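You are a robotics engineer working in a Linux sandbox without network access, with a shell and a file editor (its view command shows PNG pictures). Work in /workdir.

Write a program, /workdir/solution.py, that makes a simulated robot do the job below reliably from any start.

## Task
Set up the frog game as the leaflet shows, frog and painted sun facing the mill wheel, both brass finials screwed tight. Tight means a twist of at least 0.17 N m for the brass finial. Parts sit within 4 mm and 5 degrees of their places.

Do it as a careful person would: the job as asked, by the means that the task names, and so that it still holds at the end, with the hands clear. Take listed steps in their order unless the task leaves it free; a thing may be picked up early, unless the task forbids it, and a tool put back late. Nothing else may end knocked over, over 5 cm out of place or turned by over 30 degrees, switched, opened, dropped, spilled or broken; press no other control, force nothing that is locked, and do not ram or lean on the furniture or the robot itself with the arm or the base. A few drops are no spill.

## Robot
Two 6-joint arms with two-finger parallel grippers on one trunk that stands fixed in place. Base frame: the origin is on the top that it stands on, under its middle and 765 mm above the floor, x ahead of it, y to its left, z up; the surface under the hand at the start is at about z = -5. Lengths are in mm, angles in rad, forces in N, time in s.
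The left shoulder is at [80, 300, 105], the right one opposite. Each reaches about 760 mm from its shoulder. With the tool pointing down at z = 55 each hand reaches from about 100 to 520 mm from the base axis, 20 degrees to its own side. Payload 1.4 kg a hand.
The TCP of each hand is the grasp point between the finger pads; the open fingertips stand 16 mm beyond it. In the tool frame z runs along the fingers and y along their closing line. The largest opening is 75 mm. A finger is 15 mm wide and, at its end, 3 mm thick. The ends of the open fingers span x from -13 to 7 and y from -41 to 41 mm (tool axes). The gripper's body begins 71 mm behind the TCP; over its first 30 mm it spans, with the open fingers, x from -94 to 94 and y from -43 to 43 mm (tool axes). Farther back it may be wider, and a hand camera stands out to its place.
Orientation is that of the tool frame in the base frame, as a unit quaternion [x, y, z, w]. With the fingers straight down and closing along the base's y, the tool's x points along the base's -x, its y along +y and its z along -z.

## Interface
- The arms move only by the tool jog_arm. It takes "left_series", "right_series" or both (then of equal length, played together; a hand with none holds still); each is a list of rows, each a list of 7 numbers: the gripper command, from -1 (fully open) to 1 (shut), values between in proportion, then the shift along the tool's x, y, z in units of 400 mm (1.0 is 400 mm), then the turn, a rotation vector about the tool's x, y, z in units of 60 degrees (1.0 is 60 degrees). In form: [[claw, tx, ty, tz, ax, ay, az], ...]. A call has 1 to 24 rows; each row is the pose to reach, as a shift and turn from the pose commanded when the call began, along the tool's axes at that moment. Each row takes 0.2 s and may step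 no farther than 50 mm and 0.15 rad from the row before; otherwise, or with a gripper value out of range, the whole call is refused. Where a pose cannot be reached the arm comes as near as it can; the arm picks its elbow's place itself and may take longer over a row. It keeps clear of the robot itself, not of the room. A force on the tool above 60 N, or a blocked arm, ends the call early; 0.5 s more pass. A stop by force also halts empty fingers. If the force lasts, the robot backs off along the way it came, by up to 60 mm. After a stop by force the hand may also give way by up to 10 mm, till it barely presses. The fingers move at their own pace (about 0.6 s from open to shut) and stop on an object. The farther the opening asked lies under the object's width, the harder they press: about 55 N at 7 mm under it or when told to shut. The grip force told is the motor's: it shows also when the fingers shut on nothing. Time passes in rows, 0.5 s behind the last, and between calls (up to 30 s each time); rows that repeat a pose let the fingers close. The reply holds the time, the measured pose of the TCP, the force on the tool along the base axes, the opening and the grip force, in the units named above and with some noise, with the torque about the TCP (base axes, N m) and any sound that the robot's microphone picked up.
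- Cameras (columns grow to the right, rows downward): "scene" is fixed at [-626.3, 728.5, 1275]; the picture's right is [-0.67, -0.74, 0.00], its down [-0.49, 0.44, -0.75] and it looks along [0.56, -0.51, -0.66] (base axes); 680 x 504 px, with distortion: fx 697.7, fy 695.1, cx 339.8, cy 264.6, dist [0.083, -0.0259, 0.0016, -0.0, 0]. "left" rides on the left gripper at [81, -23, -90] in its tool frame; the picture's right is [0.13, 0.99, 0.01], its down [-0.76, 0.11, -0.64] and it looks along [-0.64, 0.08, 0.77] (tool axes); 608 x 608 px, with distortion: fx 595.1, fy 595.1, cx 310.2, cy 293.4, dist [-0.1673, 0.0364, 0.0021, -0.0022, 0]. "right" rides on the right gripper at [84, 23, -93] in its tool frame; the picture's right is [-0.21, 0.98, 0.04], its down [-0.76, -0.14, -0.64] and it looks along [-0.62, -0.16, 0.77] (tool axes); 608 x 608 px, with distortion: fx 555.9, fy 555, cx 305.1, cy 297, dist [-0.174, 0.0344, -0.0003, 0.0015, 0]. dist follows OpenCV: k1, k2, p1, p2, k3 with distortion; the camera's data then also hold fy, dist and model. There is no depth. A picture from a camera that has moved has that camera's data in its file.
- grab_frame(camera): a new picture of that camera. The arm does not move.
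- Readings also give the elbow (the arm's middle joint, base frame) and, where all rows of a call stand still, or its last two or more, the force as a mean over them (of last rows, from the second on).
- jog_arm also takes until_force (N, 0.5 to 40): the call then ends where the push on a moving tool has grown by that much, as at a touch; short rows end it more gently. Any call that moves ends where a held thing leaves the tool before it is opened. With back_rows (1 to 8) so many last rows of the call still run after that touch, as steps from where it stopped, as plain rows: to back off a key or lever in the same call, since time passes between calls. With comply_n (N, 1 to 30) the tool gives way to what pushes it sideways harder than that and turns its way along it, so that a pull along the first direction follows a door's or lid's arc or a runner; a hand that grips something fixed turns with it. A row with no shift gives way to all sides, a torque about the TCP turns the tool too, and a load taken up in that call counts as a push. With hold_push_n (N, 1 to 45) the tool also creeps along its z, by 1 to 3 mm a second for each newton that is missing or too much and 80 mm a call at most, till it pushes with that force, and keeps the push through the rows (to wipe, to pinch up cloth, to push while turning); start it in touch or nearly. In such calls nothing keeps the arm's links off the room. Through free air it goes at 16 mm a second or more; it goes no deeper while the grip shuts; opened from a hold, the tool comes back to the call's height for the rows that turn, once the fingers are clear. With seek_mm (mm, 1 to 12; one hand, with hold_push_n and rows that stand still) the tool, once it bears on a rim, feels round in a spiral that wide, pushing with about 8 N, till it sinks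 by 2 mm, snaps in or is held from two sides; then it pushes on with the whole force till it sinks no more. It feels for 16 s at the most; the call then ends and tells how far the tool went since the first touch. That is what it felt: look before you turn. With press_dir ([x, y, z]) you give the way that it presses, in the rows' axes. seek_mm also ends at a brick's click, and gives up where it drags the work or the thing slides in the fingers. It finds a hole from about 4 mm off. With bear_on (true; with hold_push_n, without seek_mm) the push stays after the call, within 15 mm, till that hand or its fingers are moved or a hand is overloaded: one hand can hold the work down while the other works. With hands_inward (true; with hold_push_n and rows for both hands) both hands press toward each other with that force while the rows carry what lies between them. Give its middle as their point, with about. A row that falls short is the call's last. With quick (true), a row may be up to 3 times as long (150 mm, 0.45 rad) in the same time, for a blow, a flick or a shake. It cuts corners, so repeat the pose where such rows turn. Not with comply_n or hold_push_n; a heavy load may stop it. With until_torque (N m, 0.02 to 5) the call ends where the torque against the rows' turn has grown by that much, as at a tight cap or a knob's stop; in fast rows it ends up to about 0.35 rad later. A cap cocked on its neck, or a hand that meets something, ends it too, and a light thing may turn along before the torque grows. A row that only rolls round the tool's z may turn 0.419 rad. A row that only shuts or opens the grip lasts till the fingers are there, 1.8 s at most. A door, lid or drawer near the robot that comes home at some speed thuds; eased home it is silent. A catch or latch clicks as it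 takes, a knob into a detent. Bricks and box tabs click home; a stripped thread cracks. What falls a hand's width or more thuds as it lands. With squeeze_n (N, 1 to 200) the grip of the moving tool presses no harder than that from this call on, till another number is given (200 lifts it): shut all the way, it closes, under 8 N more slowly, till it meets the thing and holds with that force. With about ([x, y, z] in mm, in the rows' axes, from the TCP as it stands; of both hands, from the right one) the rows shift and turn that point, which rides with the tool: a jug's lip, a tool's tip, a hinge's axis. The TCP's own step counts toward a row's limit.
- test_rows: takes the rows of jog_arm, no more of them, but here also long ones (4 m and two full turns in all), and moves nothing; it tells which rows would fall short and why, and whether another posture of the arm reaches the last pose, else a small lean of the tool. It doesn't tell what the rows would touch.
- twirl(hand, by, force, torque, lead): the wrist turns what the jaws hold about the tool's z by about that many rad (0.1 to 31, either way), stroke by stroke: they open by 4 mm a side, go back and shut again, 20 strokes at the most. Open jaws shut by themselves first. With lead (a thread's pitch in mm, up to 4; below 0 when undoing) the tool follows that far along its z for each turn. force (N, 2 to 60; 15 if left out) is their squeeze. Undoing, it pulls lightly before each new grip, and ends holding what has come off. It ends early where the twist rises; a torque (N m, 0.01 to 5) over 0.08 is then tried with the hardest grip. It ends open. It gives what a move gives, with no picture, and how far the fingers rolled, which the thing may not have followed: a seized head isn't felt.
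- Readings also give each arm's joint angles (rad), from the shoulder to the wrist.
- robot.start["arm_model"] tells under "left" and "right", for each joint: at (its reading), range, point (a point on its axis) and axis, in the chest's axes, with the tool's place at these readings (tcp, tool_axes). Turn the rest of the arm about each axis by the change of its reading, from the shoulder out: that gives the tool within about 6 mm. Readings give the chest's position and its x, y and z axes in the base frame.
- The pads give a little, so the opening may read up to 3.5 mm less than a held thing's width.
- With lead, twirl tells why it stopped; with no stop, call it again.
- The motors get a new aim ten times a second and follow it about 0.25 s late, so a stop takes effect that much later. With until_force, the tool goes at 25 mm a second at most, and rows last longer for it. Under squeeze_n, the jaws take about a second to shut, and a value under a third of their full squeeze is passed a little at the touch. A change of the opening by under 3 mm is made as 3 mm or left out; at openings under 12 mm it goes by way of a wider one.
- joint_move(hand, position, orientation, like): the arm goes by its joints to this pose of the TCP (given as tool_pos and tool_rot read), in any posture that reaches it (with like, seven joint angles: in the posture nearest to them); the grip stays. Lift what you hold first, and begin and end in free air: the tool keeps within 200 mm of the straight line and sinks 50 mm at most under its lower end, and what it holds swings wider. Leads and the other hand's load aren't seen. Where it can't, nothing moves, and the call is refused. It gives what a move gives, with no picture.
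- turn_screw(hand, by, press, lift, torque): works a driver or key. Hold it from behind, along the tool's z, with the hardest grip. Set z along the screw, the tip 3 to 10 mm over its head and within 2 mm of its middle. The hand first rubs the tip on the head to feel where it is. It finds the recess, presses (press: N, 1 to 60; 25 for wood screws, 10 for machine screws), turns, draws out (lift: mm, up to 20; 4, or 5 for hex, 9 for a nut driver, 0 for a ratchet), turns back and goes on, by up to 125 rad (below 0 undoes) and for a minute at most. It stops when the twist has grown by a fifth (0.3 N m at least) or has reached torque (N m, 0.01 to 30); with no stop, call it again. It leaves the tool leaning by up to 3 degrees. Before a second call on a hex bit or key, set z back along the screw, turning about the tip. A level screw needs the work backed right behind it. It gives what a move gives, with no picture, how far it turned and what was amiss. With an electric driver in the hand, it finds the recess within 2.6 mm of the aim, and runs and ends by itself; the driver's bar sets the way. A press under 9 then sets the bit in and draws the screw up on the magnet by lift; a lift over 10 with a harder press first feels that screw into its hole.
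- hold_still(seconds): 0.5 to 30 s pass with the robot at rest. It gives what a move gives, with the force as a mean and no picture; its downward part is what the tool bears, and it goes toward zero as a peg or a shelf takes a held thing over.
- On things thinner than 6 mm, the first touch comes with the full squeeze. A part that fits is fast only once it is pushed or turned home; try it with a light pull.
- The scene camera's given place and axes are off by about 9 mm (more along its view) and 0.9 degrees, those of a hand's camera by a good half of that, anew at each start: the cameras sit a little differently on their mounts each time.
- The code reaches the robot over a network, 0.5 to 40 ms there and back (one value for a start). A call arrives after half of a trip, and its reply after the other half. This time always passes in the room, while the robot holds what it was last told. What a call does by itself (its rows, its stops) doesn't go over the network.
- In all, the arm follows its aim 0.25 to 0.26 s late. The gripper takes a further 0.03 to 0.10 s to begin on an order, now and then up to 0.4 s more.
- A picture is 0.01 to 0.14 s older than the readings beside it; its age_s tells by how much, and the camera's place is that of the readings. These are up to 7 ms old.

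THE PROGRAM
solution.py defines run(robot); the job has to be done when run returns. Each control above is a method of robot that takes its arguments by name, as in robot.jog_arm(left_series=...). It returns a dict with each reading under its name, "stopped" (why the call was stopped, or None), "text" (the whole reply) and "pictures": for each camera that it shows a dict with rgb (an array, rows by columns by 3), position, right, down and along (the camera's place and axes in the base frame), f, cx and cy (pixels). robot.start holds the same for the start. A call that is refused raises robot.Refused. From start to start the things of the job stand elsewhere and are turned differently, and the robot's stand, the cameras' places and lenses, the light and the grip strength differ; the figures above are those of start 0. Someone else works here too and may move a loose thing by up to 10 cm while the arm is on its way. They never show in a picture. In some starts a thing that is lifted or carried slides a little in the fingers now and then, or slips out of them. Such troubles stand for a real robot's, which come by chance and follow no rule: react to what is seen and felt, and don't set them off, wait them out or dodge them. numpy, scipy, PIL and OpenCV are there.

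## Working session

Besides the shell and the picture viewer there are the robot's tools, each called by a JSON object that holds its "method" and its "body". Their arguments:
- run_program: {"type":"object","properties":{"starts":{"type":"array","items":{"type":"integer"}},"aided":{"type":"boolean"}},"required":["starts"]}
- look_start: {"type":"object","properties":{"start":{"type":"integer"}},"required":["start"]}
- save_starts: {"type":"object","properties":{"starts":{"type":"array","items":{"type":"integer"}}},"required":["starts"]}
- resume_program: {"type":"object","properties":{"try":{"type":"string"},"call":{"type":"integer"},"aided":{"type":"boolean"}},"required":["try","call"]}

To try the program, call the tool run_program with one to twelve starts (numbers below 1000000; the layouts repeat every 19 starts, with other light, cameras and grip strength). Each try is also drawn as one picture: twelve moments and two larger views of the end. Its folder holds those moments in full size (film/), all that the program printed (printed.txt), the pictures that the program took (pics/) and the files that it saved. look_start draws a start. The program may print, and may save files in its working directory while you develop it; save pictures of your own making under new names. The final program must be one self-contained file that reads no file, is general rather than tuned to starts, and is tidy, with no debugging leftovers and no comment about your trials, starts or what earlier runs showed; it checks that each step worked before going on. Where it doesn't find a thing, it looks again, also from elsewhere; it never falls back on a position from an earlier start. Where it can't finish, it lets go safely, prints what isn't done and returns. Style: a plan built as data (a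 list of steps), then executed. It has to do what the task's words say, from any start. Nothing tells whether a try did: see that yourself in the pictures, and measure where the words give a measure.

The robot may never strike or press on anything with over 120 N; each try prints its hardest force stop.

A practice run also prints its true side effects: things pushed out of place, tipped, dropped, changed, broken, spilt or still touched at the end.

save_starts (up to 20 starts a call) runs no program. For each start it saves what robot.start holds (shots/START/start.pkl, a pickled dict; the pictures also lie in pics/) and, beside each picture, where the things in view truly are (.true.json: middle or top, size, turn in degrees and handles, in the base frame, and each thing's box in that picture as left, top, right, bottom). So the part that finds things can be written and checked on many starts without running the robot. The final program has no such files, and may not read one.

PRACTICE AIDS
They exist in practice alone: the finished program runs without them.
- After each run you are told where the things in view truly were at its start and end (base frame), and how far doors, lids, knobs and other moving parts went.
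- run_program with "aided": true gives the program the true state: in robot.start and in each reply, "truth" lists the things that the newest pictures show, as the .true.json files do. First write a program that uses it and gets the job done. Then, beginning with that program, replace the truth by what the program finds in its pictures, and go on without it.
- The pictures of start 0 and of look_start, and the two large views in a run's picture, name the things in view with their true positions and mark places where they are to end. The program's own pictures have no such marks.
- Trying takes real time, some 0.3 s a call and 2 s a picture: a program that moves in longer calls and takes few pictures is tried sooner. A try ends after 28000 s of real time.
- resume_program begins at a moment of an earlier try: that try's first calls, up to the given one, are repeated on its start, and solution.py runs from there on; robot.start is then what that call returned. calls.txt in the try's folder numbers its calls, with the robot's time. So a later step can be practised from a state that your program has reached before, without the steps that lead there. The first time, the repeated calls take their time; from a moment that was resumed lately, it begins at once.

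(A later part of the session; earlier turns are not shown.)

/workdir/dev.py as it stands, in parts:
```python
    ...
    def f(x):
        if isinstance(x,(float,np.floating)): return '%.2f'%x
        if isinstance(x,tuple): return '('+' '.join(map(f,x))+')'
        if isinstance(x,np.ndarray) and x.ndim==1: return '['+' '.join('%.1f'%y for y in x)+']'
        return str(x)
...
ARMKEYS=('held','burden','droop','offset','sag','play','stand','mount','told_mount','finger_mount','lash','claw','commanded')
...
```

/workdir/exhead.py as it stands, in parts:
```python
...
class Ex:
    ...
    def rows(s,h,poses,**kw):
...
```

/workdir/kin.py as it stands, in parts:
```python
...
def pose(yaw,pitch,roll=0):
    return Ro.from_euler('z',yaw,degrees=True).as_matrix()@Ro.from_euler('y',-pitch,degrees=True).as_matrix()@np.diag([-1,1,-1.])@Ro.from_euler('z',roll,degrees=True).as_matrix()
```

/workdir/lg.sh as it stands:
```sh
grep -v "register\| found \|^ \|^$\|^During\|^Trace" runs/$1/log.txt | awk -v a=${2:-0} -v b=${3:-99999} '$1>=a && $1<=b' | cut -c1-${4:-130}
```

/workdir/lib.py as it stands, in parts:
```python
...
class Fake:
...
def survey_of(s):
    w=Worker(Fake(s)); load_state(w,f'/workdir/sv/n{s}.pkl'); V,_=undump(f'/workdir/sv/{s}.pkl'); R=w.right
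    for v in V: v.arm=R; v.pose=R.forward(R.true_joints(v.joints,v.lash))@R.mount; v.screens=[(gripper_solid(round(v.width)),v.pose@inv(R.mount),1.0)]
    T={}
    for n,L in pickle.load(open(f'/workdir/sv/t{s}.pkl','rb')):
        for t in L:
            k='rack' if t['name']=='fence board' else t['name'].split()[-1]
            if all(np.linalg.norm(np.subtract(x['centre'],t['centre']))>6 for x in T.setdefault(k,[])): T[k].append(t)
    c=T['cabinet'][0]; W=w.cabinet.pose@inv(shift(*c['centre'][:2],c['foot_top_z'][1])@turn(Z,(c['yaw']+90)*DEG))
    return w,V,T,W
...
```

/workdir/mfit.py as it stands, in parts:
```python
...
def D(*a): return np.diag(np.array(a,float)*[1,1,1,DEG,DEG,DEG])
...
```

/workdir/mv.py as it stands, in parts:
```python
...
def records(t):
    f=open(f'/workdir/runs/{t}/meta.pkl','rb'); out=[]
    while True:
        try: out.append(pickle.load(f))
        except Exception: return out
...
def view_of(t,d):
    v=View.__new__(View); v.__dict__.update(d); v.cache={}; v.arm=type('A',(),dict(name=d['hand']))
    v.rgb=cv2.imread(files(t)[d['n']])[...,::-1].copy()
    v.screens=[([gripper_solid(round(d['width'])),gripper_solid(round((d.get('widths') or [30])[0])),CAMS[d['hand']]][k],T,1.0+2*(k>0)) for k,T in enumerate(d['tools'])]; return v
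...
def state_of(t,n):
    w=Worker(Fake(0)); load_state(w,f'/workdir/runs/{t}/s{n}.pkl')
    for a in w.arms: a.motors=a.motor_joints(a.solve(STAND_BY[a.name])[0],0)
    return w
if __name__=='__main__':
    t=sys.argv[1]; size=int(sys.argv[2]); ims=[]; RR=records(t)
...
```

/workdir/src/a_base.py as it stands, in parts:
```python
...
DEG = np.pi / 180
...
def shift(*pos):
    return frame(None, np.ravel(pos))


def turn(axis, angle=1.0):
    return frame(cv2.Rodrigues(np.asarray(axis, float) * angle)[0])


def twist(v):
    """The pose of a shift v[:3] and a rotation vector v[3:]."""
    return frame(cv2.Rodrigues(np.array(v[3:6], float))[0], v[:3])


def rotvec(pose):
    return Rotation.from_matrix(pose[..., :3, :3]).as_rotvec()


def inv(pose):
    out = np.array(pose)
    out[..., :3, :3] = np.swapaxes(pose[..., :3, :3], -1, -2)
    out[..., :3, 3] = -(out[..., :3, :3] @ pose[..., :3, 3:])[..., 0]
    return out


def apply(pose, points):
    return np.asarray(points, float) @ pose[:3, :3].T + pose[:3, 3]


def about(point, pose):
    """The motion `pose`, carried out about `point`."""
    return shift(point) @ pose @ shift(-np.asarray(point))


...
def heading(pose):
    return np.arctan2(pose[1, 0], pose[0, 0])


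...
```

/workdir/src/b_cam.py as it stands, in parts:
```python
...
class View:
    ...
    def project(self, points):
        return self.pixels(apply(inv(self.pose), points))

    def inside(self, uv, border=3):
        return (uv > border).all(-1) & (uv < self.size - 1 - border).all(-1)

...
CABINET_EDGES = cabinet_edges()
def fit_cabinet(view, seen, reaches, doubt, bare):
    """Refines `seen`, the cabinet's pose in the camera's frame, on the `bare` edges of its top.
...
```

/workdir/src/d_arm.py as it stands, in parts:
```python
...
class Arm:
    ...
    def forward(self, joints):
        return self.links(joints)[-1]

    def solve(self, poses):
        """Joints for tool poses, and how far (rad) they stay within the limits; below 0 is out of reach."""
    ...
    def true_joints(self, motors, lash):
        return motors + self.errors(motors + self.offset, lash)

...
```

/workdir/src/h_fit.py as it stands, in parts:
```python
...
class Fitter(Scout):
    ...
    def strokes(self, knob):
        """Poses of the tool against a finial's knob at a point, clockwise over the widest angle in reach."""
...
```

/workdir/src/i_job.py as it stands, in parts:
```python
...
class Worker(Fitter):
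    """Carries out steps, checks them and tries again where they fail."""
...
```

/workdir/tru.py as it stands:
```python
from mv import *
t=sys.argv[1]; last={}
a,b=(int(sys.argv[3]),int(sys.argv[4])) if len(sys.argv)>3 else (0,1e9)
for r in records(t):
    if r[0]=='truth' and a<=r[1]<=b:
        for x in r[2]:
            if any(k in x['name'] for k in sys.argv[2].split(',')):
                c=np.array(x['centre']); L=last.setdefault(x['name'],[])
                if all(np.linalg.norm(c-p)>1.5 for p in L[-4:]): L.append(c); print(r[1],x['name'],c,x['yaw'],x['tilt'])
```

```bash
cd /workdir && grep -n "def fit_cabinet" -A42 src/b_cam.py | head -80; grep -n "class View" -A45 src/b_cam.py
```

```text
183:def fit_cabinet(view, seen, reaches, doubt, bare):
184-    """Refines `seen`, the cabinet's pose in the camera's frame, on the `bare` edges of its top.
185-
186-    The camera may be off by `doubt` (mm, rad).  Gives the pose, the count of edge points
187-    that agree and the count in view.
188-    """
189-    points, outward, kind = CABINET_EDGES
190-    prior, first, off = np.diag(np.repeat(doubt, 3) ** -2.0), seen, np.zeros(6)
191-    for reach in reaches:
192-        local = apply(seen, points)
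193-        uv, normal = pixel_normals(view, local, np.cross(Z, outward) @ seen[:3, :3].T, outward @ seen[:3, :3].T)
194-        shown = view.inside(uv) & (local[:, 2] > 30) & bare
195-        offsets = np.arange(-reach - 1, reach + 1.01, 0.5)
196-        line = sample(view.image, uv[:, None] + offsets[None, :, None] * normal[:, None])
197-        step, level = line[:, 2:] - line[:, :-2], line[:, 1:-1].mean(2) + 0.15
198-        strength = np.choose(kind[:, None], [step[..., 1], 0.6 * step[..., 1] - step[..., 0], step[..., 0],
199-                                             np.linalg.norm(step, axis=2)]).clip(0)
200-        found, height, i = peak(strength, offsets[1:-1], np.exp(-0.8 * (offsets[1:-1] / reach) ** 2))
201-        trust = np.clip(height / level[np.arange(len(i)), i] / 0.08, 0, 1) ** 2 * shown
202-        target = uv + found[:, None] * normal
203-        for _ in range(3):
204-            local = apply(seen, points)
205-            miss = ((view.pixels(local) - target) * normal).sum(1) * shown
206-            jac = pose_jacobian(view, local, normal) * shown[:, None]
207-            weight = trust / (1 + (4 * miss / reach) ** 2) * 2 / reach
208-            off = off - np.linalg.solve((jac.T * weight) @ jac + prior, (jac.T * weight) @ miss + prior @ off)
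209-            seen = twist(off) @ first
210-    return seen, (trust * (np.abs(miss) < 0.9)).sum(), shown.sum()
211-
212-
213-def green_patch(view, level):
214-    """The middle of the green patch that is most like the cabinet's top, or None."""
215-    grid = np.stack(np.meshgrid(np.arange(100, 700, 4.0), np.arange(-600, 300, 4.0), [level]), -1)[:, :, 0]
216-    r, g, b = np.moveaxis(sample(view.image, view.project(grid), cv2.BORDER_CONSTANT), -1, 0)
217-    green = np.clip((g - np.maximum(r, b)) / (g + 0.05) / 0.06, 0, 1)
218-    share = cv2.GaussianBlur(cv2.blur(green, (64, 71), borderType=cv2.BORDER_CONSTANT), (0, 0), 3)
219-    return grid.reshape(-1, 3)[share.argmax()] if share.max() > 0.1 else None
220-
221-
222-def guess_cabinet(view, seen, span=230):
223-    """Poses of the cabinet that fit the dark score holes, given only a rough pose `seen`."""
224-    ticks = np.arange(-span, span, 1.0)
225-    local = apply(seen, np.stack([*np.meshgrid(ticks, ticks), np.zeros((len(ticks),) * 2)], -1))
7:class View:
8-    """One picture with its lens and the best known pose of its camera."""
9-
10-    def __init__(self, picture, arm=None):
11-        self.rgb = np.asarray(picture["rgb"])
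12-        self.size = np.array(self.rgb.shape[1::-1])
13-        self.focal = np.array([picture["f"], picture.get("fy", picture["f"])])
14-        self.centre = np.array([picture["cx"], picture["cy"]])
15-        self.dist = np.array(picture.get("dist", np.zeros(5)), float)
16-        axes = np.array([picture["right"], picture["down"], picture["along"]]).T
17-        self.told = frame(Rotation.from_matrix(axes).as_matrix(), picture["position"])
18-        self.pose = self.told
19-        self.arm = arm
20-        self.joints = self.lash = None
21-        self.width = 75.0
22-        self.on_cabinet = None
23-        self.screens = []
24-
25-    @property
26-    @functools.lru_cache(2)
27-    def image(self):
28-        return cv2.GaussianBlur(self.rgb.astype(np.float32) / 255, (0, 0), 0.8)
29-
30-    @property
31-    @functools.lru_cache(7)
32-    def tones(self):
33-        """Brightness and two hues, on scales on which light and shade count little."""
34-        mix = np.array([[0.33, 0.33, 0.33], [0.7, -0.7, 0], [0.35, 0.35, -0.7]], np.float32)
35-        return cv2.transform(np.log(self.image + 0.12), mix)
36-
37-    @functools.cached_property
38-    def grain(self):
39-        """The slope of the tones that noise alone gives."""
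40-        return 0.004 + float(np.median(np.linalg.norm(self.tones[::4, 2:] - self.tones[::4, :-2], axis=2))) / 2
41-
42-    def open_map(self, screens=()):
43-        """0 where a gripper or one of the (solid, pose, margin) in `screens` fills the picture, else 1."""
44-        uv = np.stack(np.meshgrid(*[np.arange(3, n, 6) for n in self.size]), -1)
45-        eye = self.pose[:3, 3]
46-        points, clear = eye + 900 * self.rays(uv), np.ones(uv.shape[:2], np.float32)
47-        for solid, pose, margin in [*self.screens, *screens]:
48-            clear.flat[solid.hides(apply(inv(pose), points), apply(inv(pose), eye), margin)] = 0
49-        return cv2.resize(cv2.erode(clear, np.ones((3, 3))), self.size)
50-
51-    def edge_maps(self, scale, clear=1.0):
52-        """For each of several directions, how much an edge across it speaks for an outline there.
```

```bash
cd /workdir && cat > t46.py <<'E'
from mv import *
import lib
for t in sys.argv[1:]:
    RR=records(t); D={r[1]:r[2] for r in RR if r[0]=='view'}
    TT={r[1]:[x for x in r[2] if 'cabinet' in x['name']] for r in RR if r[0]=='truth'}
    n0=sorted(int(f.split('/s')[-1][:-4]) for f in glob.glob(f'runs/{t}/s*.pkl'))
    w=state_of(t,n0[0]); lib.LOG=open('/dev/null','w'); rows=[]
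    for n,d in D.items():
        if n<0 or not TT.get(n): continue
        R=getattr(w,d['hand'])
        v=view_of(t,d); v.arm=R; q=R.true_joints(v.joints,v.lash); v.pose=R.forward(q)@R.mount; v.on_cabinet=None
        if d['hand']!='right': continue
        uv=v.project(apply(w.cabinet.pose,CABINET_EDGES[0]))
        if v.inside(uv).mean()<0.35: continue
        seen,agree,shown=fit_cabinet(v,inv(v.pose)@w.cabinet.pose,(20,14,9,5,3,2,2),(10,2*DEG),np.ones(len(uv),bool))
        if agree<130: continue
        rows.append((n,d['hand'],v.joints,v.lash,seen,agree,TT[n][0]))
    print(t,len(rows))
    pickle.dump((rows,{k:getattr(w.right,k) for k in ARMKEYS+('base','range')},w.cabinet.pose),open(f'sv/k{t}.pkl','wb'))
E
ls runs | tail -12; (python3 t46.py 043_start27 043_start35 & python3 t46.py 043_start28 043_start38; wait)
```

```text
041_start19
042_start19
043_start23
043_start25
043_start26
043_start27
043_start28
043_start30
043_start32
043_start33
043_start35
043_start38
043_start28 32
043_start38 83
043_start27 92
043_start35 66
```

```bash
cd /workdir && cat > t47.py <<'E'
from lib import *
import lib
def fit(t,extra,pin=False,first=None):
    rows,st,cab=pickle.load(open(f'sv/k{t}.pkl','rb'))
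    w=Worker(Fake(0)); R=w.right; R.__dict__.update(st)
    c0=rows[0][6]; rows=[r for r in rows if np.linalg.norm(np.subtract(r[6]['centre'],c0['centre']))<0.6 and abs(r[6]['yaw']-c0['yaw'])<0.15]
    true=shift(*c0['centre'][:2],c0['foot_top_z'][1])@turn(Z,(c0['yaw']+90)*DEG)
    if true[0,0]<0: true=true@turn(Z,np.pi)
    M,L,S=(np.array([r[k] for r in rows]) for k in (2,3,4)); N=np.array([r[0] for r in rows])
    usual = np.array([np.zeros(6), [0, 0.03, 0.06, 0.2, 0.5, 0.1], [0, 0.25, 0.1, 0.11, 0.11, 0.04]]) * DEG
    doubt = np.array([[0.7, 0.5, 0.5, 4, 4, 4], [0, 0.015, 0.06, 0.12, 0.3, 0.3], [0, 0.07, 0, 0.07, 0.04, 0.03]]) * DEG
    if 'w' in extra: doubt=doubt*3
    def raw(v):
        u=v[6:33]; e=v[33:]
        R.offset,R.sag,R.play=usual+doubt*u[:18].reshape(3,6)
        R.stand=about(R.base*[1,0,1],turn([0.2*v[4],1.5*v[5],0],DEG))@shift(R.base+u[18:21])
        R.mount=R.finger_mount@twist(u[21:]*([0.4]*3+[0.15*DEG]*3))
        P=true if pin else shift(cab[:3,3]+100*v[:3])@turn(Z,heading(cab)+v[3])
        q=R.true_joints(M,L)
        if 'g' in extra: q=q+0.01*e[:6]*(M-M.mean(0))
        if 'h' in extra: q=q+0.5*DEG*(e[6:12]*np.sin(M)+e[12:18]*np.cos(M))
        lib.UPPER_ARM=264.06+3*e[18]*('l' in extra); lib.FOREARM=np.array([-60,0,245+3*e[19]*('l' in extra)]); lib.WRIST_LINK=74+2*e[20]*('l' in extra)
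        S2=S.copy(); S2[:,2,3]*=1+0.01*e[21]*('f' in extra)
        miss=inv(P)@R.forward(q)@R.mount@S2
        return np.c_[miss[:,:3,3]/0.5,rotvec(miss)/(0.1*DEG)],P
    def res(v):
        m=raw(v)[0]
        if first: m=m[N<first]
        return np.r_[v,(m/(1+(m**2).mean(1,keepdims=True)/4)**0.4).ravel()]
    s=least_squares(res,np.zeros(55),max_nfev=60); m,P=raw(s.x)
    print(t,extra,pin,len(rows),'cost %.1f'%s.cost,'mm',np.percentile(np.linalg.norm(m[:,:3],axis=1)/2,[50,90]),'cab',P[:3,3]-true[:3,3],'tilt %.2f'%(1.5*s.x[5]),'off',R.offset/DEG)
    if extra: print('     ',s.x[33:])
    return R,M,m,N
if __name__=='__main__':
  for t in sys.argv[1:]:
    for extra,pin in (('',0),('',1),('w',0),('g',0),('h',0),('l',0),('f',0)): fit(t,extra,pin)
E
python3 t47.py 043_start27 043_start35 043_start28 043_start38
```

```text
043_start27  0 92 cost 372.0 mm [0.79 2.98] cab [23.2   3.8  -0.11] tilt -0.39 off [ 0.02 -0.63 -0.02 -5.92 -1.38 -0.46]
043_start27  1 92 cost 635.2 mm [0.84 3.21] cab [0. 0. 0.] tilt -0.38 off [ 0.12 -0.85  0.16 -5.86 -1.37 -0.44]
043_start27 w 0 92 cost 368.1 mm [0.78 2.99] cab [22.92  5.19 -0.25] tilt -0.40 off [ 0.22 -0.67  0.13 -5.95 -1.37 -0.46]
      [0. 0. 0. 0. 0. 0. 0. 0. 0. 0. 0. 0. 0. 0. 0. 0. 0. 0. 0. 0. 0. 0.]
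043_start27 g 0 92 cost 363.6 mm [0.72 2.75] cab [23.14  3.77  0.01] tilt -0.45 off [ 0.03 -0.5  -0.11 -5.86 -1.38 -0.46]
      [-0.06  0.03 -0.2  -0.21 -0.34  0.03  0.    0.    0.    0.    0.    0.    0.    0.    0.    0.    0.    0.    0.    0.    0.    0.  ]
043_start27 h 0 92 cost 346.8 mm [0.69 3.37] cab [23.41  4.12 -0.44] tilt -0.47 off [ 0.03 -0.32  0.4  -6.37 -1.14 -0.46]
      [ 0.   -0.   -0.   -0.    0.    0.   -0.14 -0.06 -1.13  0.86 -0.59  0.01  0.15 -0.27  0.29  0.55 -0.44  0.04  0.    0.    0.    0.  ]
043_start27 l 0 92 cost 2285.8 mm [ 7.69 13.21] cab [15.97 -1.4  -7.88] tilt -0.34 off [ 0.   -0.05 -0.06 -3.75 -0.58  0.18]
      [-0.   -0.    0.   -0.    0.    0.    0.   -0.    0.   -0.   -0.   -0.   -0.   -0.    0.    0.    0.   -0.    0.    0.02  0.   -0.  ]
043_start27 f 0 92 cost 371.8 mm [0.8  3.01] cab [23.13  3.8  -0.13] tilt -0.39 off [ 0.02 -0.65  0.02 -5.93 -1.38 -0.46]
      [ 0.    0.    0.    0.    0.    0.    0.    0.    0.    0.    0.    0.    0.    0.    0.    0.    0.    0.    0.    0.    0.   -0.05]
043_start35  0 66 cost 102.8 mm [0.57 1.08] cab [11.92 -3.05 -1.29] tilt -1.43 off [-0.05  0.3   0.1  -3.42  0.87 -0.53]
043_start35  1 66 cost 159.1 mm [0.56 1.08] cab [0. 0. 0.] tilt -1.42 off [ 0.48  0.22  0.13 -3.36  0.87 -0.51]
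043_start35 w 0 66 cost 100.9 mm [0.57 1.07] cab [12.78 -5.91 -1.35] tilt -1.44 off [-0.46  0.29  0.14 -3.44  0.87 -0.53]
      [0. 0. 0. 0. 0. 0. 0. 0. 0. 0. 0. 0. 0. 0. 0. 0. 0. 0. 0. 0. 0. 0.]
043_start35 g 0 66 cost 95.8 mm [0.53 1.03] cab [11.5  -3.2  -1.03] tilt -1.46 off [-0.06  0.3   0.11 -3.32  0.87 -0.52]
      [ 0.13  0.13 -0.17 -0.18 -0.12  0.07  0.    0.    0.    0.    0.    0.    0.    0.    0.    0.    0.    0.    0.    0.    0.    0.  ]
043_start35 h 0 66 cost 93.5 mm [0.52 1.04] cab [11.8  -3.83 -0.94] tilt -1.45 off [-0.06  0.31  0.23 -3.29  0.9  -0.5 ]
      [-0.   -0.    0.   -0.    0.   -0.    0.08  0.09 -0.21 -0.12 -0.13  0.11 -0.25  0.01  0.27  0.19 -0.06 -0.08  0.    0.    0.    0.  ]
043_start35 l 0 66 cost 101.6 mm [0.51 1.04] cab [11.81 -3.04 -1.31] tilt -1.43 off [-0.06  0.32  0.06 -3.34  0.85 -0.54]
      [-0.01 -0.01 -0.01  0.01  0.01  0.01  0.01 -0.01  0.01 -0.01  0.01 -0.01  0.01 -0.01  0.01 -0.01  0.01 -0.01 -0.24 -0.04  0.06  0.02]
043_start35 f 0 66 cost 102.5 mm [0.56 1.05] cab [11.98 -3.02 -1.25] tilt -1.44 off [-0.05  0.32  0.06 -3.39  0.87 -0.53]
      [0.   0.   0.   0.   0.   0.   0.   0.   0.   0.   0.   0.   0.   0.   0.   0.   0.   0.   0.   0.   0.   0.06]
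043_start28  0 27 cost 30.7 mm [0.38 0.78] cab [15.85 -7.78 -2.55] tilt 0.07 off [ 0.01 -0.64 -0.62 -3.37  1.54 -4.7 ]
043_start28  1 27 cost 164.8 mm [0.47 1.12] cab [0. 0. 0.] tilt 0.06 off [ 0.26 -0.93 -0.66 -3.2   1.51 -4.62]
043_start28 w 0 27 cost 27.3 mm [0.4  0.76] cab [15.87 -7.27 -2.43] tilt 0.09 off [ 0.08 -0.67 -0.66 -3.28  1.54 -4.71]
      [0. 0. 0. 0. 0. 0. 0. 0. 0. 0. 0. 0. 0. 0. 0. 0. 0. 0. 0. 0. 0. 0.]
043_start28 g 0 27 cost 30.4 mm [0.39 0.78] cab [15.88 -7.78 -2.65] tilt 0.05 off [ 0.01 -0.61 -0.59 -3.4   1.53 -4.7 ]
      [-0.03  0.1   0.04  0.02 -0.11 -0.01  0.    0.    0.    0.    0.    0.    0.    0.    0.    0.    0.    0.    0.    0.    0.    0.  ]
043_start28 h 0 27 cost 28.0 mm [0.38 0.75] cab [15.93 -6.55 -2.52] tilt 0.06 off [ 0.01 -0.54 -0.43 -3.24  1.34 -4.72]
      [ 0.    0.   -0.    0.    0.    0.   -0.01  0.09 -0.56 -0.17 -0.07  0.03  0.39 -0.15  0.03 -0.13  0.44  0.09  0.    0.    0.    0.  ]
043_start28 l 0 27 cost 480.2 mm [6.4 7.7] cab [16.26 -8.84 -2.6 ] tilt -0.23 off [ 0.   -0.04 -0.05 -3.43  1.54 -3.96]
      [ 0.01  0.01 -0.01  0.01  0.01 -0.01 -0.01  0.01  0.01  0.01 -0.01  0.01  0.01  0.01 -0.01 -0.01 -0.01 -0.01 -0.    0.01  0.01  0.  ]
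043_start28 f 0 27 cost 30.3 mm [0.37 0.8 ] cab [15.68 -7.77 -2.55] tilt 0.08 off [ 0.01 -0.68 -0.55 -3.41  1.54 -4.7 ]
      [ 0.    0.    0.    0.    0.    0.    0.    0.    0.    0.    0.    0.    0.    0.    0.    0.    0.    0.    0.    0.    0.   -0.12]
043_start38  0 83 cost 194.8 mm [0.52 1.29] cab [-4.26 -0.23  1.56] tilt -1.41 off [ 0.03  0.27  0.27  0.14 -0.76 -3.85]
043_start38  1 83 cost 209.5 mm [0.51 1.32] cab [0. 0. 0.] tilt -1.41 off [-0.57  0.29  0.3   0.11 -0.75 -3.84]
043_start38 w 0 83 cost 193.4 mm [0.52 1.3 ] cab [-4.76  1.38  1.43] tilt -1.41 off [ 0.29  0.25  0.34  0.12 -0.75 -3.85]
      [0. 0. 0. 0. 0. 0. 0. 0. 0. 0. 0. 0. 0. 0. 0. 0. 0. 0. 0. 0. 0. 0.]
043_start38 g 0 83 cost 194.1 mm [0.51 1.29] cab [-4.3  -0.25  1.64] tilt -1.41 off [ 0.03  0.31  0.29  0.17 -0.75 -3.85]
      [ 0.01  0.17  0.01 -0.05 -0.04 -0.01  0.    0.    0.    0.    0.    0.    0.    0.    0.    0.    0.    0.    0.    0.    0.    0.  ]
043_start38 h 0 83 cost 193.4 mm [0.51 1.26] cab [-4.37 -0.1   1.55] tilt -1.41 off [ 0.03  0.27  0.28  0.28 -0.67 -3.84]
      [ 0.    0.    0.    0.   -0.   -0.    0.04  0.21  0.03 -0.22 -0.07 -0.01  0.04  0.08 -0.01 -0.11 -0.17 -0.01  0.    0.    0.    0.  ]
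043_start38 l 0 83 cost 194.6 mm [0.52 1.27] cab [-4.3  -0.24  1.61] tilt -1.40 off [ 0.03  0.33  0.2   0.14 -0.75 -3.84]
      [-0.    0.    0.    0.   -0.    0.   -0.   -0.    0.   -0.    0.   -0.   -0.   -0.   -0.   -0.   -0.   -0.   -0.02 -0.11 -0.01  0.04]
043_start38 f 0 83 cost 194.2 mm [0.5  1.28] cab [-4.18 -0.21  1.59] tilt -1.41 off [ 0.03  0.29  0.21  0.17 -0.76 -3.84]
      [0.   0.   0.   0.   0.   0.   0.   0.   0.   0.   0.   0.   0.   0.   0.   0.   0.   0.   0.   0.   0.   0.09]
```

```bash
cd /workdir && cat > t48.py <<'E'
from lib import *
for s in (0,8,9,16,22,23,26,27,33,38):
    w=Worker(Fake(s)); st=w.robot.start
    for a in w.arms[:1]:
        q=(np.array(st[a.name+'_joint angles'])[[0,1,3,4,5,6]]-a.zero)*a.signs
        print(s,a.name,a.base,st['chest position'],(a.motors-q)/DEG)
from t47 import *
R,M,m,N=fit('043_start27','')
for k in np.argsort(-np.linalg.norm(m[:,:3],axis=1))[:16]: print(N[k],M[k],m[k,:3]/2,m[k,3:]/10)
print(np.percentile(M,[0,5,50,95,100],axis=0))
E
python3 t48.py; sh lg.sh 043_start27 1000 1200 | grep -n "stroke\|TROUBLE\|examine\|##\|tighten" | head -40
```

```text
0 right [  60. -300.  105.] [0.0, 0.1, 105.0] [-0.01 -0.08  0.04 -0.03 -0.04 -0.02]
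8 right [  60.  -300.   104.9] [0.0, -0.2, 104.9] [-0.03  0.03 -0.09  0.11 -0.02 -0.03]
9 right [  60.  -300.   104.9] [0.1, -0.0, 104.9] [ 0.04  0.06 -0.09  0.05  0.03  0.09]
16 right [  60. -300.  105.] [-0.1, 0.2, 105.0] [ 0.04 -0.09 -0.02 -0.03 -0.04  0.04]
22 right [  60.  -300.   105.1] [-0.0, 0.1, 105.1] [ 0.03 -0.14  0.29 -0.2  -0.02 -0.04]
23 right [  60. -300.  105.] [0.1, -0.1, 105.0] [ 0.02  0.02  0.06 -0.    0.06  0.02]
26 right [  60. -300.  105.] [-0.1, 0.2, 105.0] [-0.02 -0.08  0.03 -0.04 -0.03  0.03]
27 right [  60.  -300.   104.9] [0.0, -0.1, 104.9] [-0.09  0.02 -0.06  0.03 -0.11 -0.09]
33 right [  60. -300.  105.] [-0.0, -0.1, 105.0] [-0.03  0.05 -0.04  0.03 -0.02 -0.03]
38 right [  60.  -300.   104.9] [-0.1, -0.0, 104.9] [ 0.02 -0.03  0.03 -0.01  0.05  0.02]
043_start27  False 92 cost 372.0 mm [0.79 2.98] cab [23.2   3.8  -0.11] tilt -0.39 off [ 0.02 -0.63 -0.02 -5.92 -1.38 -0.46]
872 [1.08 0.46 1.14 1.4  0.45 1.82] [ 11.28 -10.77  -6.05] [-0.82  0.35 -0.18]
560 [ 0.72 -0.39  2.59  0.11  0.62  0.41] [-8.85 13.06 -1.84] [0.44 1.13 1.41]
381 [-0.74  0.77  0.99  1.31 -0.43 -1.96] [-2.83 -8.4   0.34] [-0.41 -0.09 -0.8 ]
37 [-0.82 -0.35  2.19  1.35 -0.97 -0.1 ] [-6.82  2.73  1.68] [-0.3  -0.12  0.49]
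988 [1.11 0.5  1.09 1.31 0.38 1.96] [ 3.51 -2.6  -2.78] [0.23 0.09 0.04]
804 [1.12 0.57 0.78 1.43 0.17 1.86] [ 3.59 -1.58 -2.65] [ 0.46 -0.11  0.17]
504 [-0.46  0.41  1.56  1.05 -0.08 -1.96] [-1.75 -3.62  1.64] [0.09 0.52 0.72]
102 [-1.22 -0.12  1.77  1.14 -0.16 -1.9 ] [3.7  0.71 0.24] [-0.07 -0.02  0.12]
183 [-1.2  -0.32  1.96  1.38 -0.06 -1.92] [ 1.69 -0.97  2.76] [-0.1  -0.15 -0.  ]
493 [-0.13 -0.65  2.73  0.13 -0.1  -0.07] [-2.03  1.62 -1.5 ] [-0.01  1.7   0.15]
577 [1.03 0.02 1.83 0.94 0.58 0.85] [-1.28  2.36 -0.78] [0.38 0.15 0.2 ]
334 [-0.66  0.26  1.52  1.36 -0.2  -1.91] [ 1.43  1.54 -0.89] [-0.01 -0.02 -0.05]
894 [1.07 0.45 1.17 1.38 0.02 1.97] [-0.14  1.96 -0.97] [0.57 0.17 0.02]
204 [-0.72 -0.4   1.97  1.45 -0.08 -1.96] [1.11 0.59 1.75] [ 0.24 -0.13 -0.08]
95 [ 0.92 -0.47  1.9   1.36  0.21  1.92] [ 0.46 -0.42  1.77] [-0.06 -0.3   0.02]
195 [-0.52 -0.48  2.03  1.45  0.03 -1.13] [-0.63  0.68  1.49] [ 0.29 -0.04 -0.06]
[[-1.22 -0.76  0.78  0.03 -0.97 -1.97]
 [-0.73 -0.47  0.91  0.12 -0.43 -1.94]
 [ 0.14 -0.01  1.66  1.32  0.04  0.09]
 [ 1.05  0.53  2.61  1.44  0.78  1.94]
 [ 1.12  0.77  2.73  1.45  0.78  1.97]]
2:1000 ## held
27:1062 ## step 11 finial
28:1072  examine finial 0.63 494.17 (1.39 0.02) 2.12
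34:1080 ## held
42:1116  examine finial 0.48 494.64 (5.33 0.34) 4.53
43:1122   stroke 29 25.20 0.48 [-5.5 1.9 -2.4] [-2.8 2.3 0.0] [-3.4 -1.9 0.0]
44:1126   stroke 29 25.20 0.70 [-3.6 2.0 -0.9] [-1.6 1.3 0.0] [-1.9 -1.0 0.0]
45:1130   stroke 29 25.20 0.49 [-3.0 2.0 -1.4] [-1.4 1.1 0.0] [-1.4 -0.8 0.0]
46:1134   stroke 29 25.20 0.74 [-1.9 4.6 -1.8] [-0.8 0.7 0.0] [0.5 0.3 0.0]
47:1139   tighten 3 0.08 [0.0 -0.0 0.0]
48:1140   tighten 5 0.09 [0.0 0.1 0.1]
49:1144   stroke 29 25.20 0.36 [-1.1 3.0 -2.1] [-1.8 1.5 0.0] [0.4 0.2 0.0]
50:1148   stroke 29 25.20 0.48 [-1.1 2.3 -1.6] [-0.6 0.5 0.0] [0.1 0.1 0.0]
51:1152   stroke 29 25.50 0.37 [-1.4 2.5 -0.7] [-0.2 0.1 0.0] [0.0 0.0 0.0]
52:1156   stroke 29 25.50 0.33 [-1.5 0.9 -1.5] [-0.0 0.0 -0.0] [-0.8 -0.4 -0.0]
53:1161   tighten 3 0.29 [0.0 0.1 0.0]
54:1162   tighten 5 0.20 [-0.0 0.0 0.1]
55:1166   stroke 29 25.50 0.40 [-1.2 2.3 -3.6] [0.3 -0.2 0.0] [0.0 0.0 0.0]
56:1170   stroke 29 25.50 0.70 [-1.0 2.3 -1.4] [-0.0 0.0 -0.0] [0.2 0.1 0.0]
57:1174   stroke 29 25.50 0.40 [-1.3 2.3 -1.2] [-0.4 0.3 -0.0] [-0.0 -0.0 -0.0]
58:1178   stroke 29 25.50 0.14 [-1.1 1.2 -1.3] [-0.2 0.2 -0.0] [-0.4 -0.2 -0.0]
59:1183   tighten 3 0.16 [0.0 0.1 0.1]
60:1184   tighten 5 0.03 [0.1 0.0 0.1]
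61:1188   stroke 29 25.50 0.58 [-0.7 2.6 -0.7] [-0.3 0.3 -0.0] [0.5 0.3 0.0]
62:1192   stroke 29 25.50 0.55 [-1.2 1.7 -1.5] [0.0 -0.0 0.0] [-0.2 -0.1 -0.0]
63:1196   stroke 29 25.50 0.49 [-0.8 2.0 0.1] [-0.4 0.3 -0.0] [0.2 0.1 0.0]
64:1200   stroke 29 25.50 0.42 [-1.2 1.8 -1.3] [0.6 -0.5 0.0] [-0.2 -0.1 -0.0]
```

```bash
cd /workdir && sh lg.sh 043_start27 1200 1500 | grep  "stroke\|TROUBLE\|examine\|##\|tighten\|CABINET" | head -60; python3 tru.py 043_start27 finial,cabinet 1200 1600 | tail -12
```

```text
1200   stroke 29 25.50 0.42 [-1.2 1.8 -1.3] [0.6 -0.5 0.0] [-0.2 -0.1 -0.0]
1205   tighten 3 0.03 [0.1 0.1 0.0]
1206   tighten 5 0.01 [0.0 0.0 0.1]
1210   stroke 29 25.50 0.46 [-0.5 2.3 -1.3] [0.5 -0.4 0.0] [0.6 0.3 0.0]
1214   stroke 29 25.50 0.42 [-1.0 1.4 0.3] [0.2 -0.2 0.0] [-0.2 -0.1 -0.0]
1218   stroke 29 25.50 0.62 [-0.7 1.6 -2.6] [0.1 -0.1 -0.0] [0.1 0.1 0.0]
1225 TROUBLE the fingers are off the finial
1227 CABINET (0.08 0.00)
1235  examine finial 0.59 476.11 (9.15 0.41) 1.39
1242 TROUBLE the fingers are off the finial
1245 CABINET (1.37 0.00)
1254  examine finial 0.58 481.75 (0.67 0.16) 1.23
1262 TROUBLE the fingers are off the finial
1264 CABINET (1.59 0.00)
1272  examine finial 0.58 496.39 (0.44 0.17) 1.12
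1280 TROUBLE the fingers are off the finial
1283 CABINET (1.56 0.00)
1291  examine finial 0.60 491.98 (0.26 0.18) 0.50
1299 TROUBLE the fingers are off the finial
1302 CABINET (1.76 0.00)
1312  examine finial 0.59 487.53 (0.36 0.38) 0.80
1319 TROUBLE the fingers are off the finial
1322 CABINET (1.55 0.00)
1331  examine finial 0.58 493.73 (0.36 0.34) 1.85
1338 TROUBLE the fingers are off the finial
1341 CABINET (1.52 0.00)
1350  examine finial 0.60 482.76 (0.57 0.36) 0.80
1357 TROUBLE the fingers are off the finial
1360 CABINET (1.57 0.00)
1369  examine finial 0.59 492.84 (0.29 0.37) 1.25
1376 TROUBLE the fingers are off the finial
1376 ## end
1227 frog game cabinet [ 448. -241.   27.] -89.0 0
1227 brass finial [ 559. -364.  174.] 79.0 0
1227 brass finial [ 531. -536.   21.] -42.0 0
```

```bash
cd /workdir && for s in 27 28 35 38; do echo == $s; grep -v register runs/043_start$s/log.txt | awk '/## step/{p=$5} /## held/{f=1} /locate/{if(f){print p,$0; f=0}}' | cut -c1-120; done
```

```text
== 27
frog 252    locate 3 [0.1, 0.1, 0.1] 0.60 1049 [-0.9 1.1 -0.1] [-0.1 0.4 0.0] 0.20
fork 304    locate 3 [0.1, 0.1, 0.1] 0.74 267 [-0.3 0.8 1.1] [0.2 -0.1 0.1] 0.21
fork 352    locate 3 [0.1, 0.1, 0.1] 0.74 249 [-0.8 0.0 0.5] [0.3 -0.5 0.1] 0.08
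wheel 400    locate 3 [0.1, 0.1, 0.1] 0.74 465 [-0.3 -0.0 -0.8] [-0.1 -0.7 1.0] 0.05
bridge 468    locate 3 [0.1, 0.1, 0.1] 0.73 504 [-0.5 0.5 -1.0] [0.0 -0.7 0.3] 0.15
bridge 543    locate 3 [0.1, 0.1, 0.1] 0.70 526 [-1.1 -0.9 -1.0] [-0.1 0.6 -0.3] 0.27
post 590    locate 3 [0.1, 0.1, 1.5] 0.74 1317 [-0.5 0.1 -0.1] [-0.7 0.2 -0.5] 5.95
post 642    locate 3 [0.1, 0.1, 1.5] 0.63 1409 [-2.8 -0.5 -1.2] [-0.2 0.3 0.5] 6.12
panel 825    locate 3 [0.1, 0.1, 0.1] 0.73 979 [-1.8 0.2 1.0] [-0.0 -0.2 -0.1] 0.07
fence 921    locate 3 [0.1, 0.1, 0.1] 0.82 783 [-0.6 0.8 1.4] [-0.3 0.3 0.3] 0.32
fence 1007    locate 3 [0.1, 0.1, 0.1] 0.71 899 [-8.6 1.8 1.7] [0.4 0.1 0.3] 0.76
finial 1090    locate 3 [0.1, 0.1, 0.1] 0.72 365 [0.2 -0.1 -1.3] [0.1 -0.3 -0.0] 0.24
== 28
frog 215    locate 3 [0.1, 0.1, 0.1] 0.63 1102 [1.2 -0.7 -0.6] [-0.2 -0.3 -0.2] 0.19
fork 256    locate 3 [0.1, 0.1, 0.1] 0.74 248 [0.9 -0.1 2.5] [0.4 0.2 -0.1] 0.05
fork 309    locate 3 [0.1, 0.1, 0.1] 0.75 286 [-0.8 -0.3 1.5] [0.1 0.1 0.0] 0.11
wheel 396    locate 3 [0.1, 0.1, 0.1] 0.68 482 [0.7 0.2 -0.9] [-0.0 0.5 0.5] 0.15
bridge 485    locate 3 [0.1, 0.1, 0.1] 0.73 531 [-0.7 -0.3 -0.8] [0.4 -0.2 -0.0] 0.28
bridge 541    locate 3 [0.1, 0.1, 0.1] 0.79 475 [0.6 -1.0 0.5] [0.5 0.0 0.1] 0.11
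post 585    locate 3 [0.1, 0.1, 1.5] 0.85 1460 [-1.6 -0.1 0.4] [-0.5 -0.6 0.1] 2.73
post 638    locate 3 [0.1, 0.1, 1.5] 0.88 1362 [-2.8 0.1 0.4] [-1.5 0.7 -1.5] 2.53
panel 706    locate 3 [0.1, 0.1, 1.5] 0.84 1116 [-0.9 -1.9 0.8] [0.1 0.2 -0.1] 1.24
fence 759    locate 3 [0.1, 0.1, 0.1] 0.83 924 [-0.3 0.3 0.6] [0.0 0.2 0.3] 0.30
fence 849    locate 3 [0.1, 0.1, 0.1] 0.83 1081 [-0.9 0.5 2.5] [0.4 0.5 0.1] 0.42
finial 920    locate 3 [0.1, 0.1, 0.1] 0.68 358 [0.3 -1.2 0.0] [0.3 -0.2 -0.2] 0.24
finial 1119    locate 3 [0.1, 0.1, 0.1] 0.70 376 [0.3 -0.9 -0.9] [0.2 -0.1 -0.2] 0.11
== 35
frog 193    locate 3 [0.1, 0.1, 0.1] 0.62 1015 [-0.5 -0.3 0.1] [0.7 -0.4 -0.2] 0.42
fork 254    locate 3 [0.1, 0.1, 0.1] 0.70 260 [-0.1 -0.5 1.6] [0.0 -0.5 -0.1] 0.14
fork 306    locate 3 [0.1, 0.1, 0.1] 0.68 276 [-0.5 -0.0 1.4] [-0.1 0.9 -0.1] 0.07
wheel 373    locate 3 [0.1, 0.1, 0.1] 0.75 467 [0.6 1.1 -1.8] [-0.1 -7.4 -0.5] 0.27
bridge 425    locate 3 [0.1, 0.1, 0.1] 0.45 526 [-4.0 -0.4 0.9] [-0.0 3.6 0.4] 0.03
bridge 506    locate 3 [0.1, 0.1, 0.1] 0.70 500 [-2.1 0.6 -0.5] [-1.1 0.4 2.3] 0.32
post 559    locate 3 [0.1, 0.1, 1.5] 0.82 1411 [-1.8 -1.2 1.2] [0.5 0.3 0.5] 4.98
post 717    locate 3 [0.1, 0.1, 1.5] 0.83 1221 [-0.7 -0.6 0.1] [0.5 -0.4 0.8] 3.08
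panel 765    locate 3 [0.1, 0.1, 1.5] 0.88 795 [-0.6 -3.2 0.7] [0.1 0.6 -0.0] 7.45
fence 823    locate 3 [0.1, 0.1, 0.1] 0.85 822 [-0.5 -0.5 0.8] [-0.1 -0.2 0.2] 0.56
fence 896    locate 3 [0.1, 0.1, 1.5] 0.83 918 [-3.0 -0.3 1.2] [0.2 0.6 -0.0] 2.17
finial 971    locate 3 [0.1, 0.1, 0.1] 0.63 368 [-0.9 -1.1 0.6] [0.0 -1.6 -0.0] 0.10
finial 1188    locate 3 [0.1, 0.1, 0.1] 0.60 338 [-1.7 -0.6 0.2] [-0.0 -0.8 0.0] 0.24
== 38
frog 259    locate 3 [0.1, 0.1, 0.1] 0.61 1008 [-0.6 0.6 -0.1] [-0.4 -0.2 -0.3] 0.57
fork 303    locate 3 [0.1, 0.1, 0.1] 0.72 286 [-0.4 -0.2 1.5] [0.2 -0.5 -0.1] 0.17
fork 347    locate 3 [0.1, 0.1, 0.1] 0.46 271 [-1.9 0.7 2.8] [-0.0 4.0 0.1] 0.09
wheel 400    locate 3 [0.1, 0.1, 0.1] 0.71 381 [-0.7 -1.6 -0.2] [-0.2 -0.3 0.5] 0.13
bridge 486    locate 3 [0.1, 0.1, 0.1] 0.74 568 [-1.7 0.4 -1.0] [-0.1 -1.0 0.5] 0.26
bridge 554    locate 3 [0.1, 0.1, 0.1] 0.76 513 [-1.7 -0.8 -0.6] [0.3 0.0 -0.2] 0.10
post 607    locate 3 [0.1, 0.1, 1.5] 0.82 1426 [-0.5 0.9 1.9] [-0.4 0.1 -0.4] 5.00
post 654    locate 3 [0.1, 0.1, 1.5] 0.83 1207 [-1.8 1.5 0.4] [-0.4 0.4 -0.1] 2.18
panel 722    locate 3 [0.1, 0.1, 1.5] 0.79 923 [0.5 1.5 -4.5] [-0.4 -0.0 0.2] 4.71
fence 772    locate 3 [0.1, 0.1, 0.1] 0.80 857 [6.5 2.5 -8.1] [-0.2 -3.3 0.5] 0.56
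fence 854    locate 3 [0.1, 0.1, 0.1] 0.79 980 [-1.5 1.7 2.4] [0.2 0.4 0.1] 0.80
finial 962    locate 3 [0.1, 0.1, 0.1] 0.69 346 [0.3 1.2 2.0] [0.1 -0.4 -0.1] 0.05
finial 1149    locate 3 [0.1, 0.1, 0.1] 0.66 350 [-2.0 0.5 -0.0] [0.1 0.2 -0.1] 0.26
```

```bash
cd /workdir && cat > t49.py <<'E'
from mv import *
t='043_start27'; w=state_of(t,1080); w2=state_of(t,1376)
print(w.cabinet.pose[:3,3],w2.cabinet.pose[:3,3])
for r in records(t):
    if r[0]=='fit' and r[1]>1080: print(r[1],r[3],(inv(w.cabinet.pose)@r[4])[:3,3],r[4][:3,2],np.round(r[5],1).tolist())
knob=apply(w.cabinet.pose,[110,-125,121]); T=w.strokes(knob); q,room=w.right.solve(shift(knob)@T); print(np.c_[q,room][::4], T[0][:3,2])
E
python3 t49.py; sh lg.sh 043_start27 1080 1122; python3 mv.py 043_start27 330 1116 1235
```

```text
[ 470.16 -231.91   56.39] [ 470.16 -231.91   56.39]
1090 finial [ 110.06 -126.59  116.44] [-0.01  0.    1.  ] [[0.0, 0.0], [-0.1, -0.0], [-0.0, 0.2]]
1097 finial [ 109.69 -124.66  114.61] [-0.  0.  1.] [[-0.0, 0.1], [0.0, 0.0]]
1116 finial [ 105.93 -123.87  109.02] [0.   0.02 1.  ] [[4.5, -0.6], [1.1, -0.3], [-2.1, 2.3]]
1235 finial [ 110.03 -124.93  100.5 ] [ 0.01 -0.01  1.  ] [[-1.4, -0.3], [-0.2, 0.1], [-0.5, 1.0]]
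1254 finial [ 109.61 -125.19  100.78] [ 0.01 -0.01  1.  ] [[-0.5, 1.2], [-0.1, 0.2], [-0.2, -0.9]]
1272 finial [ 109.4  -125.24  100.99] [ 0.01 -0.    1.  ] [[-1.1, -1.0], [-0.0, 0.2], [1.0, 0.1]]
1291 finial [ 109.7  -125.31  100.74] [ 0.01 -0.01  1.  ] [[-0.5, 0.3], [-0.1, 0.1], [-0.2, -0.2]]
1312 finial [ 109.59 -125.32  100.81] [ 0.01 -0.01  1.  ] [[-0.8, 0.3], [-0.0, 0.2], [0.4, -0.2]]
1331 finial [ 109.43 -125.45  100.92] [ 0.01 -0.01  1.  ] [[-0.1, -1.2], [0.1, 0.1], [1.8, 0.5]]
1350 finial [ 109.82 -125.13  100.73] [ 0.01 -0.01  1.  ] [[-0.6, 0.8], [-0.1, 0.2], [-0.0, -0.5]]
1369 finial [ 109.81 -125.24  100.84] [ 0.01 -0.01  1.  ] [[0.0, 1.3], [0.0, 0.2], [0.4, -0.3]]
[[-0.27  0.79  0.63  1.25 -0.71 -0.89  0.18]
 [-0.23  0.55  1.05  0.87 -0.54 -0.57  0.57]
 [-0.18  0.45  1.24  0.68 -0.32 -0.3   0.76]
 [-0.12  0.4   1.31  0.6  -0.07 -0.06  0.83]
 [-0.06  0.42  1.28  0.63  0.19  0.17  0.81]
 [ 0.    0.49  1.16  0.75  0.43  0.43  0.68]
 [ 0.05  0.64  0.89  1.02  0.63  0.72  0.41]] [ 0.51  0.54 -0.67]
1080   weight 1.26 24.60
1080 ## held
1090     mark right 0.82 149.73 [0.2 0.1 0.9]
1090    locate 3 [0.1, 0.1, 0.1] 0.72 365 [0.2 -0.1 -1.3] [0.1 -0.3 -0.0] 0.24
1097     mark right 0.87 144.01 [-0.3 -0.6 1.1]
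1097    locate 1 [0.1, 0.1] 0.69 267 [-0.1 0.9 0.0] [-0.0 -0.1 0.0] 0.10
1097   hover [-0.3 0.3 -0.4] [-0.1 -0.1 -0.2]
1101   dip [0.4 -0.1 -2.5]
1108 CABINET (0.92 0.00)
1116  examine finial 0.48 494.64 (5.33 0.34) 4.53
1122   stroke 29 25.20 0.48 [-5.5 1.9 -2.4] [-2.8 2.3 0.0] [-3.4 -1.9 0.0]
```

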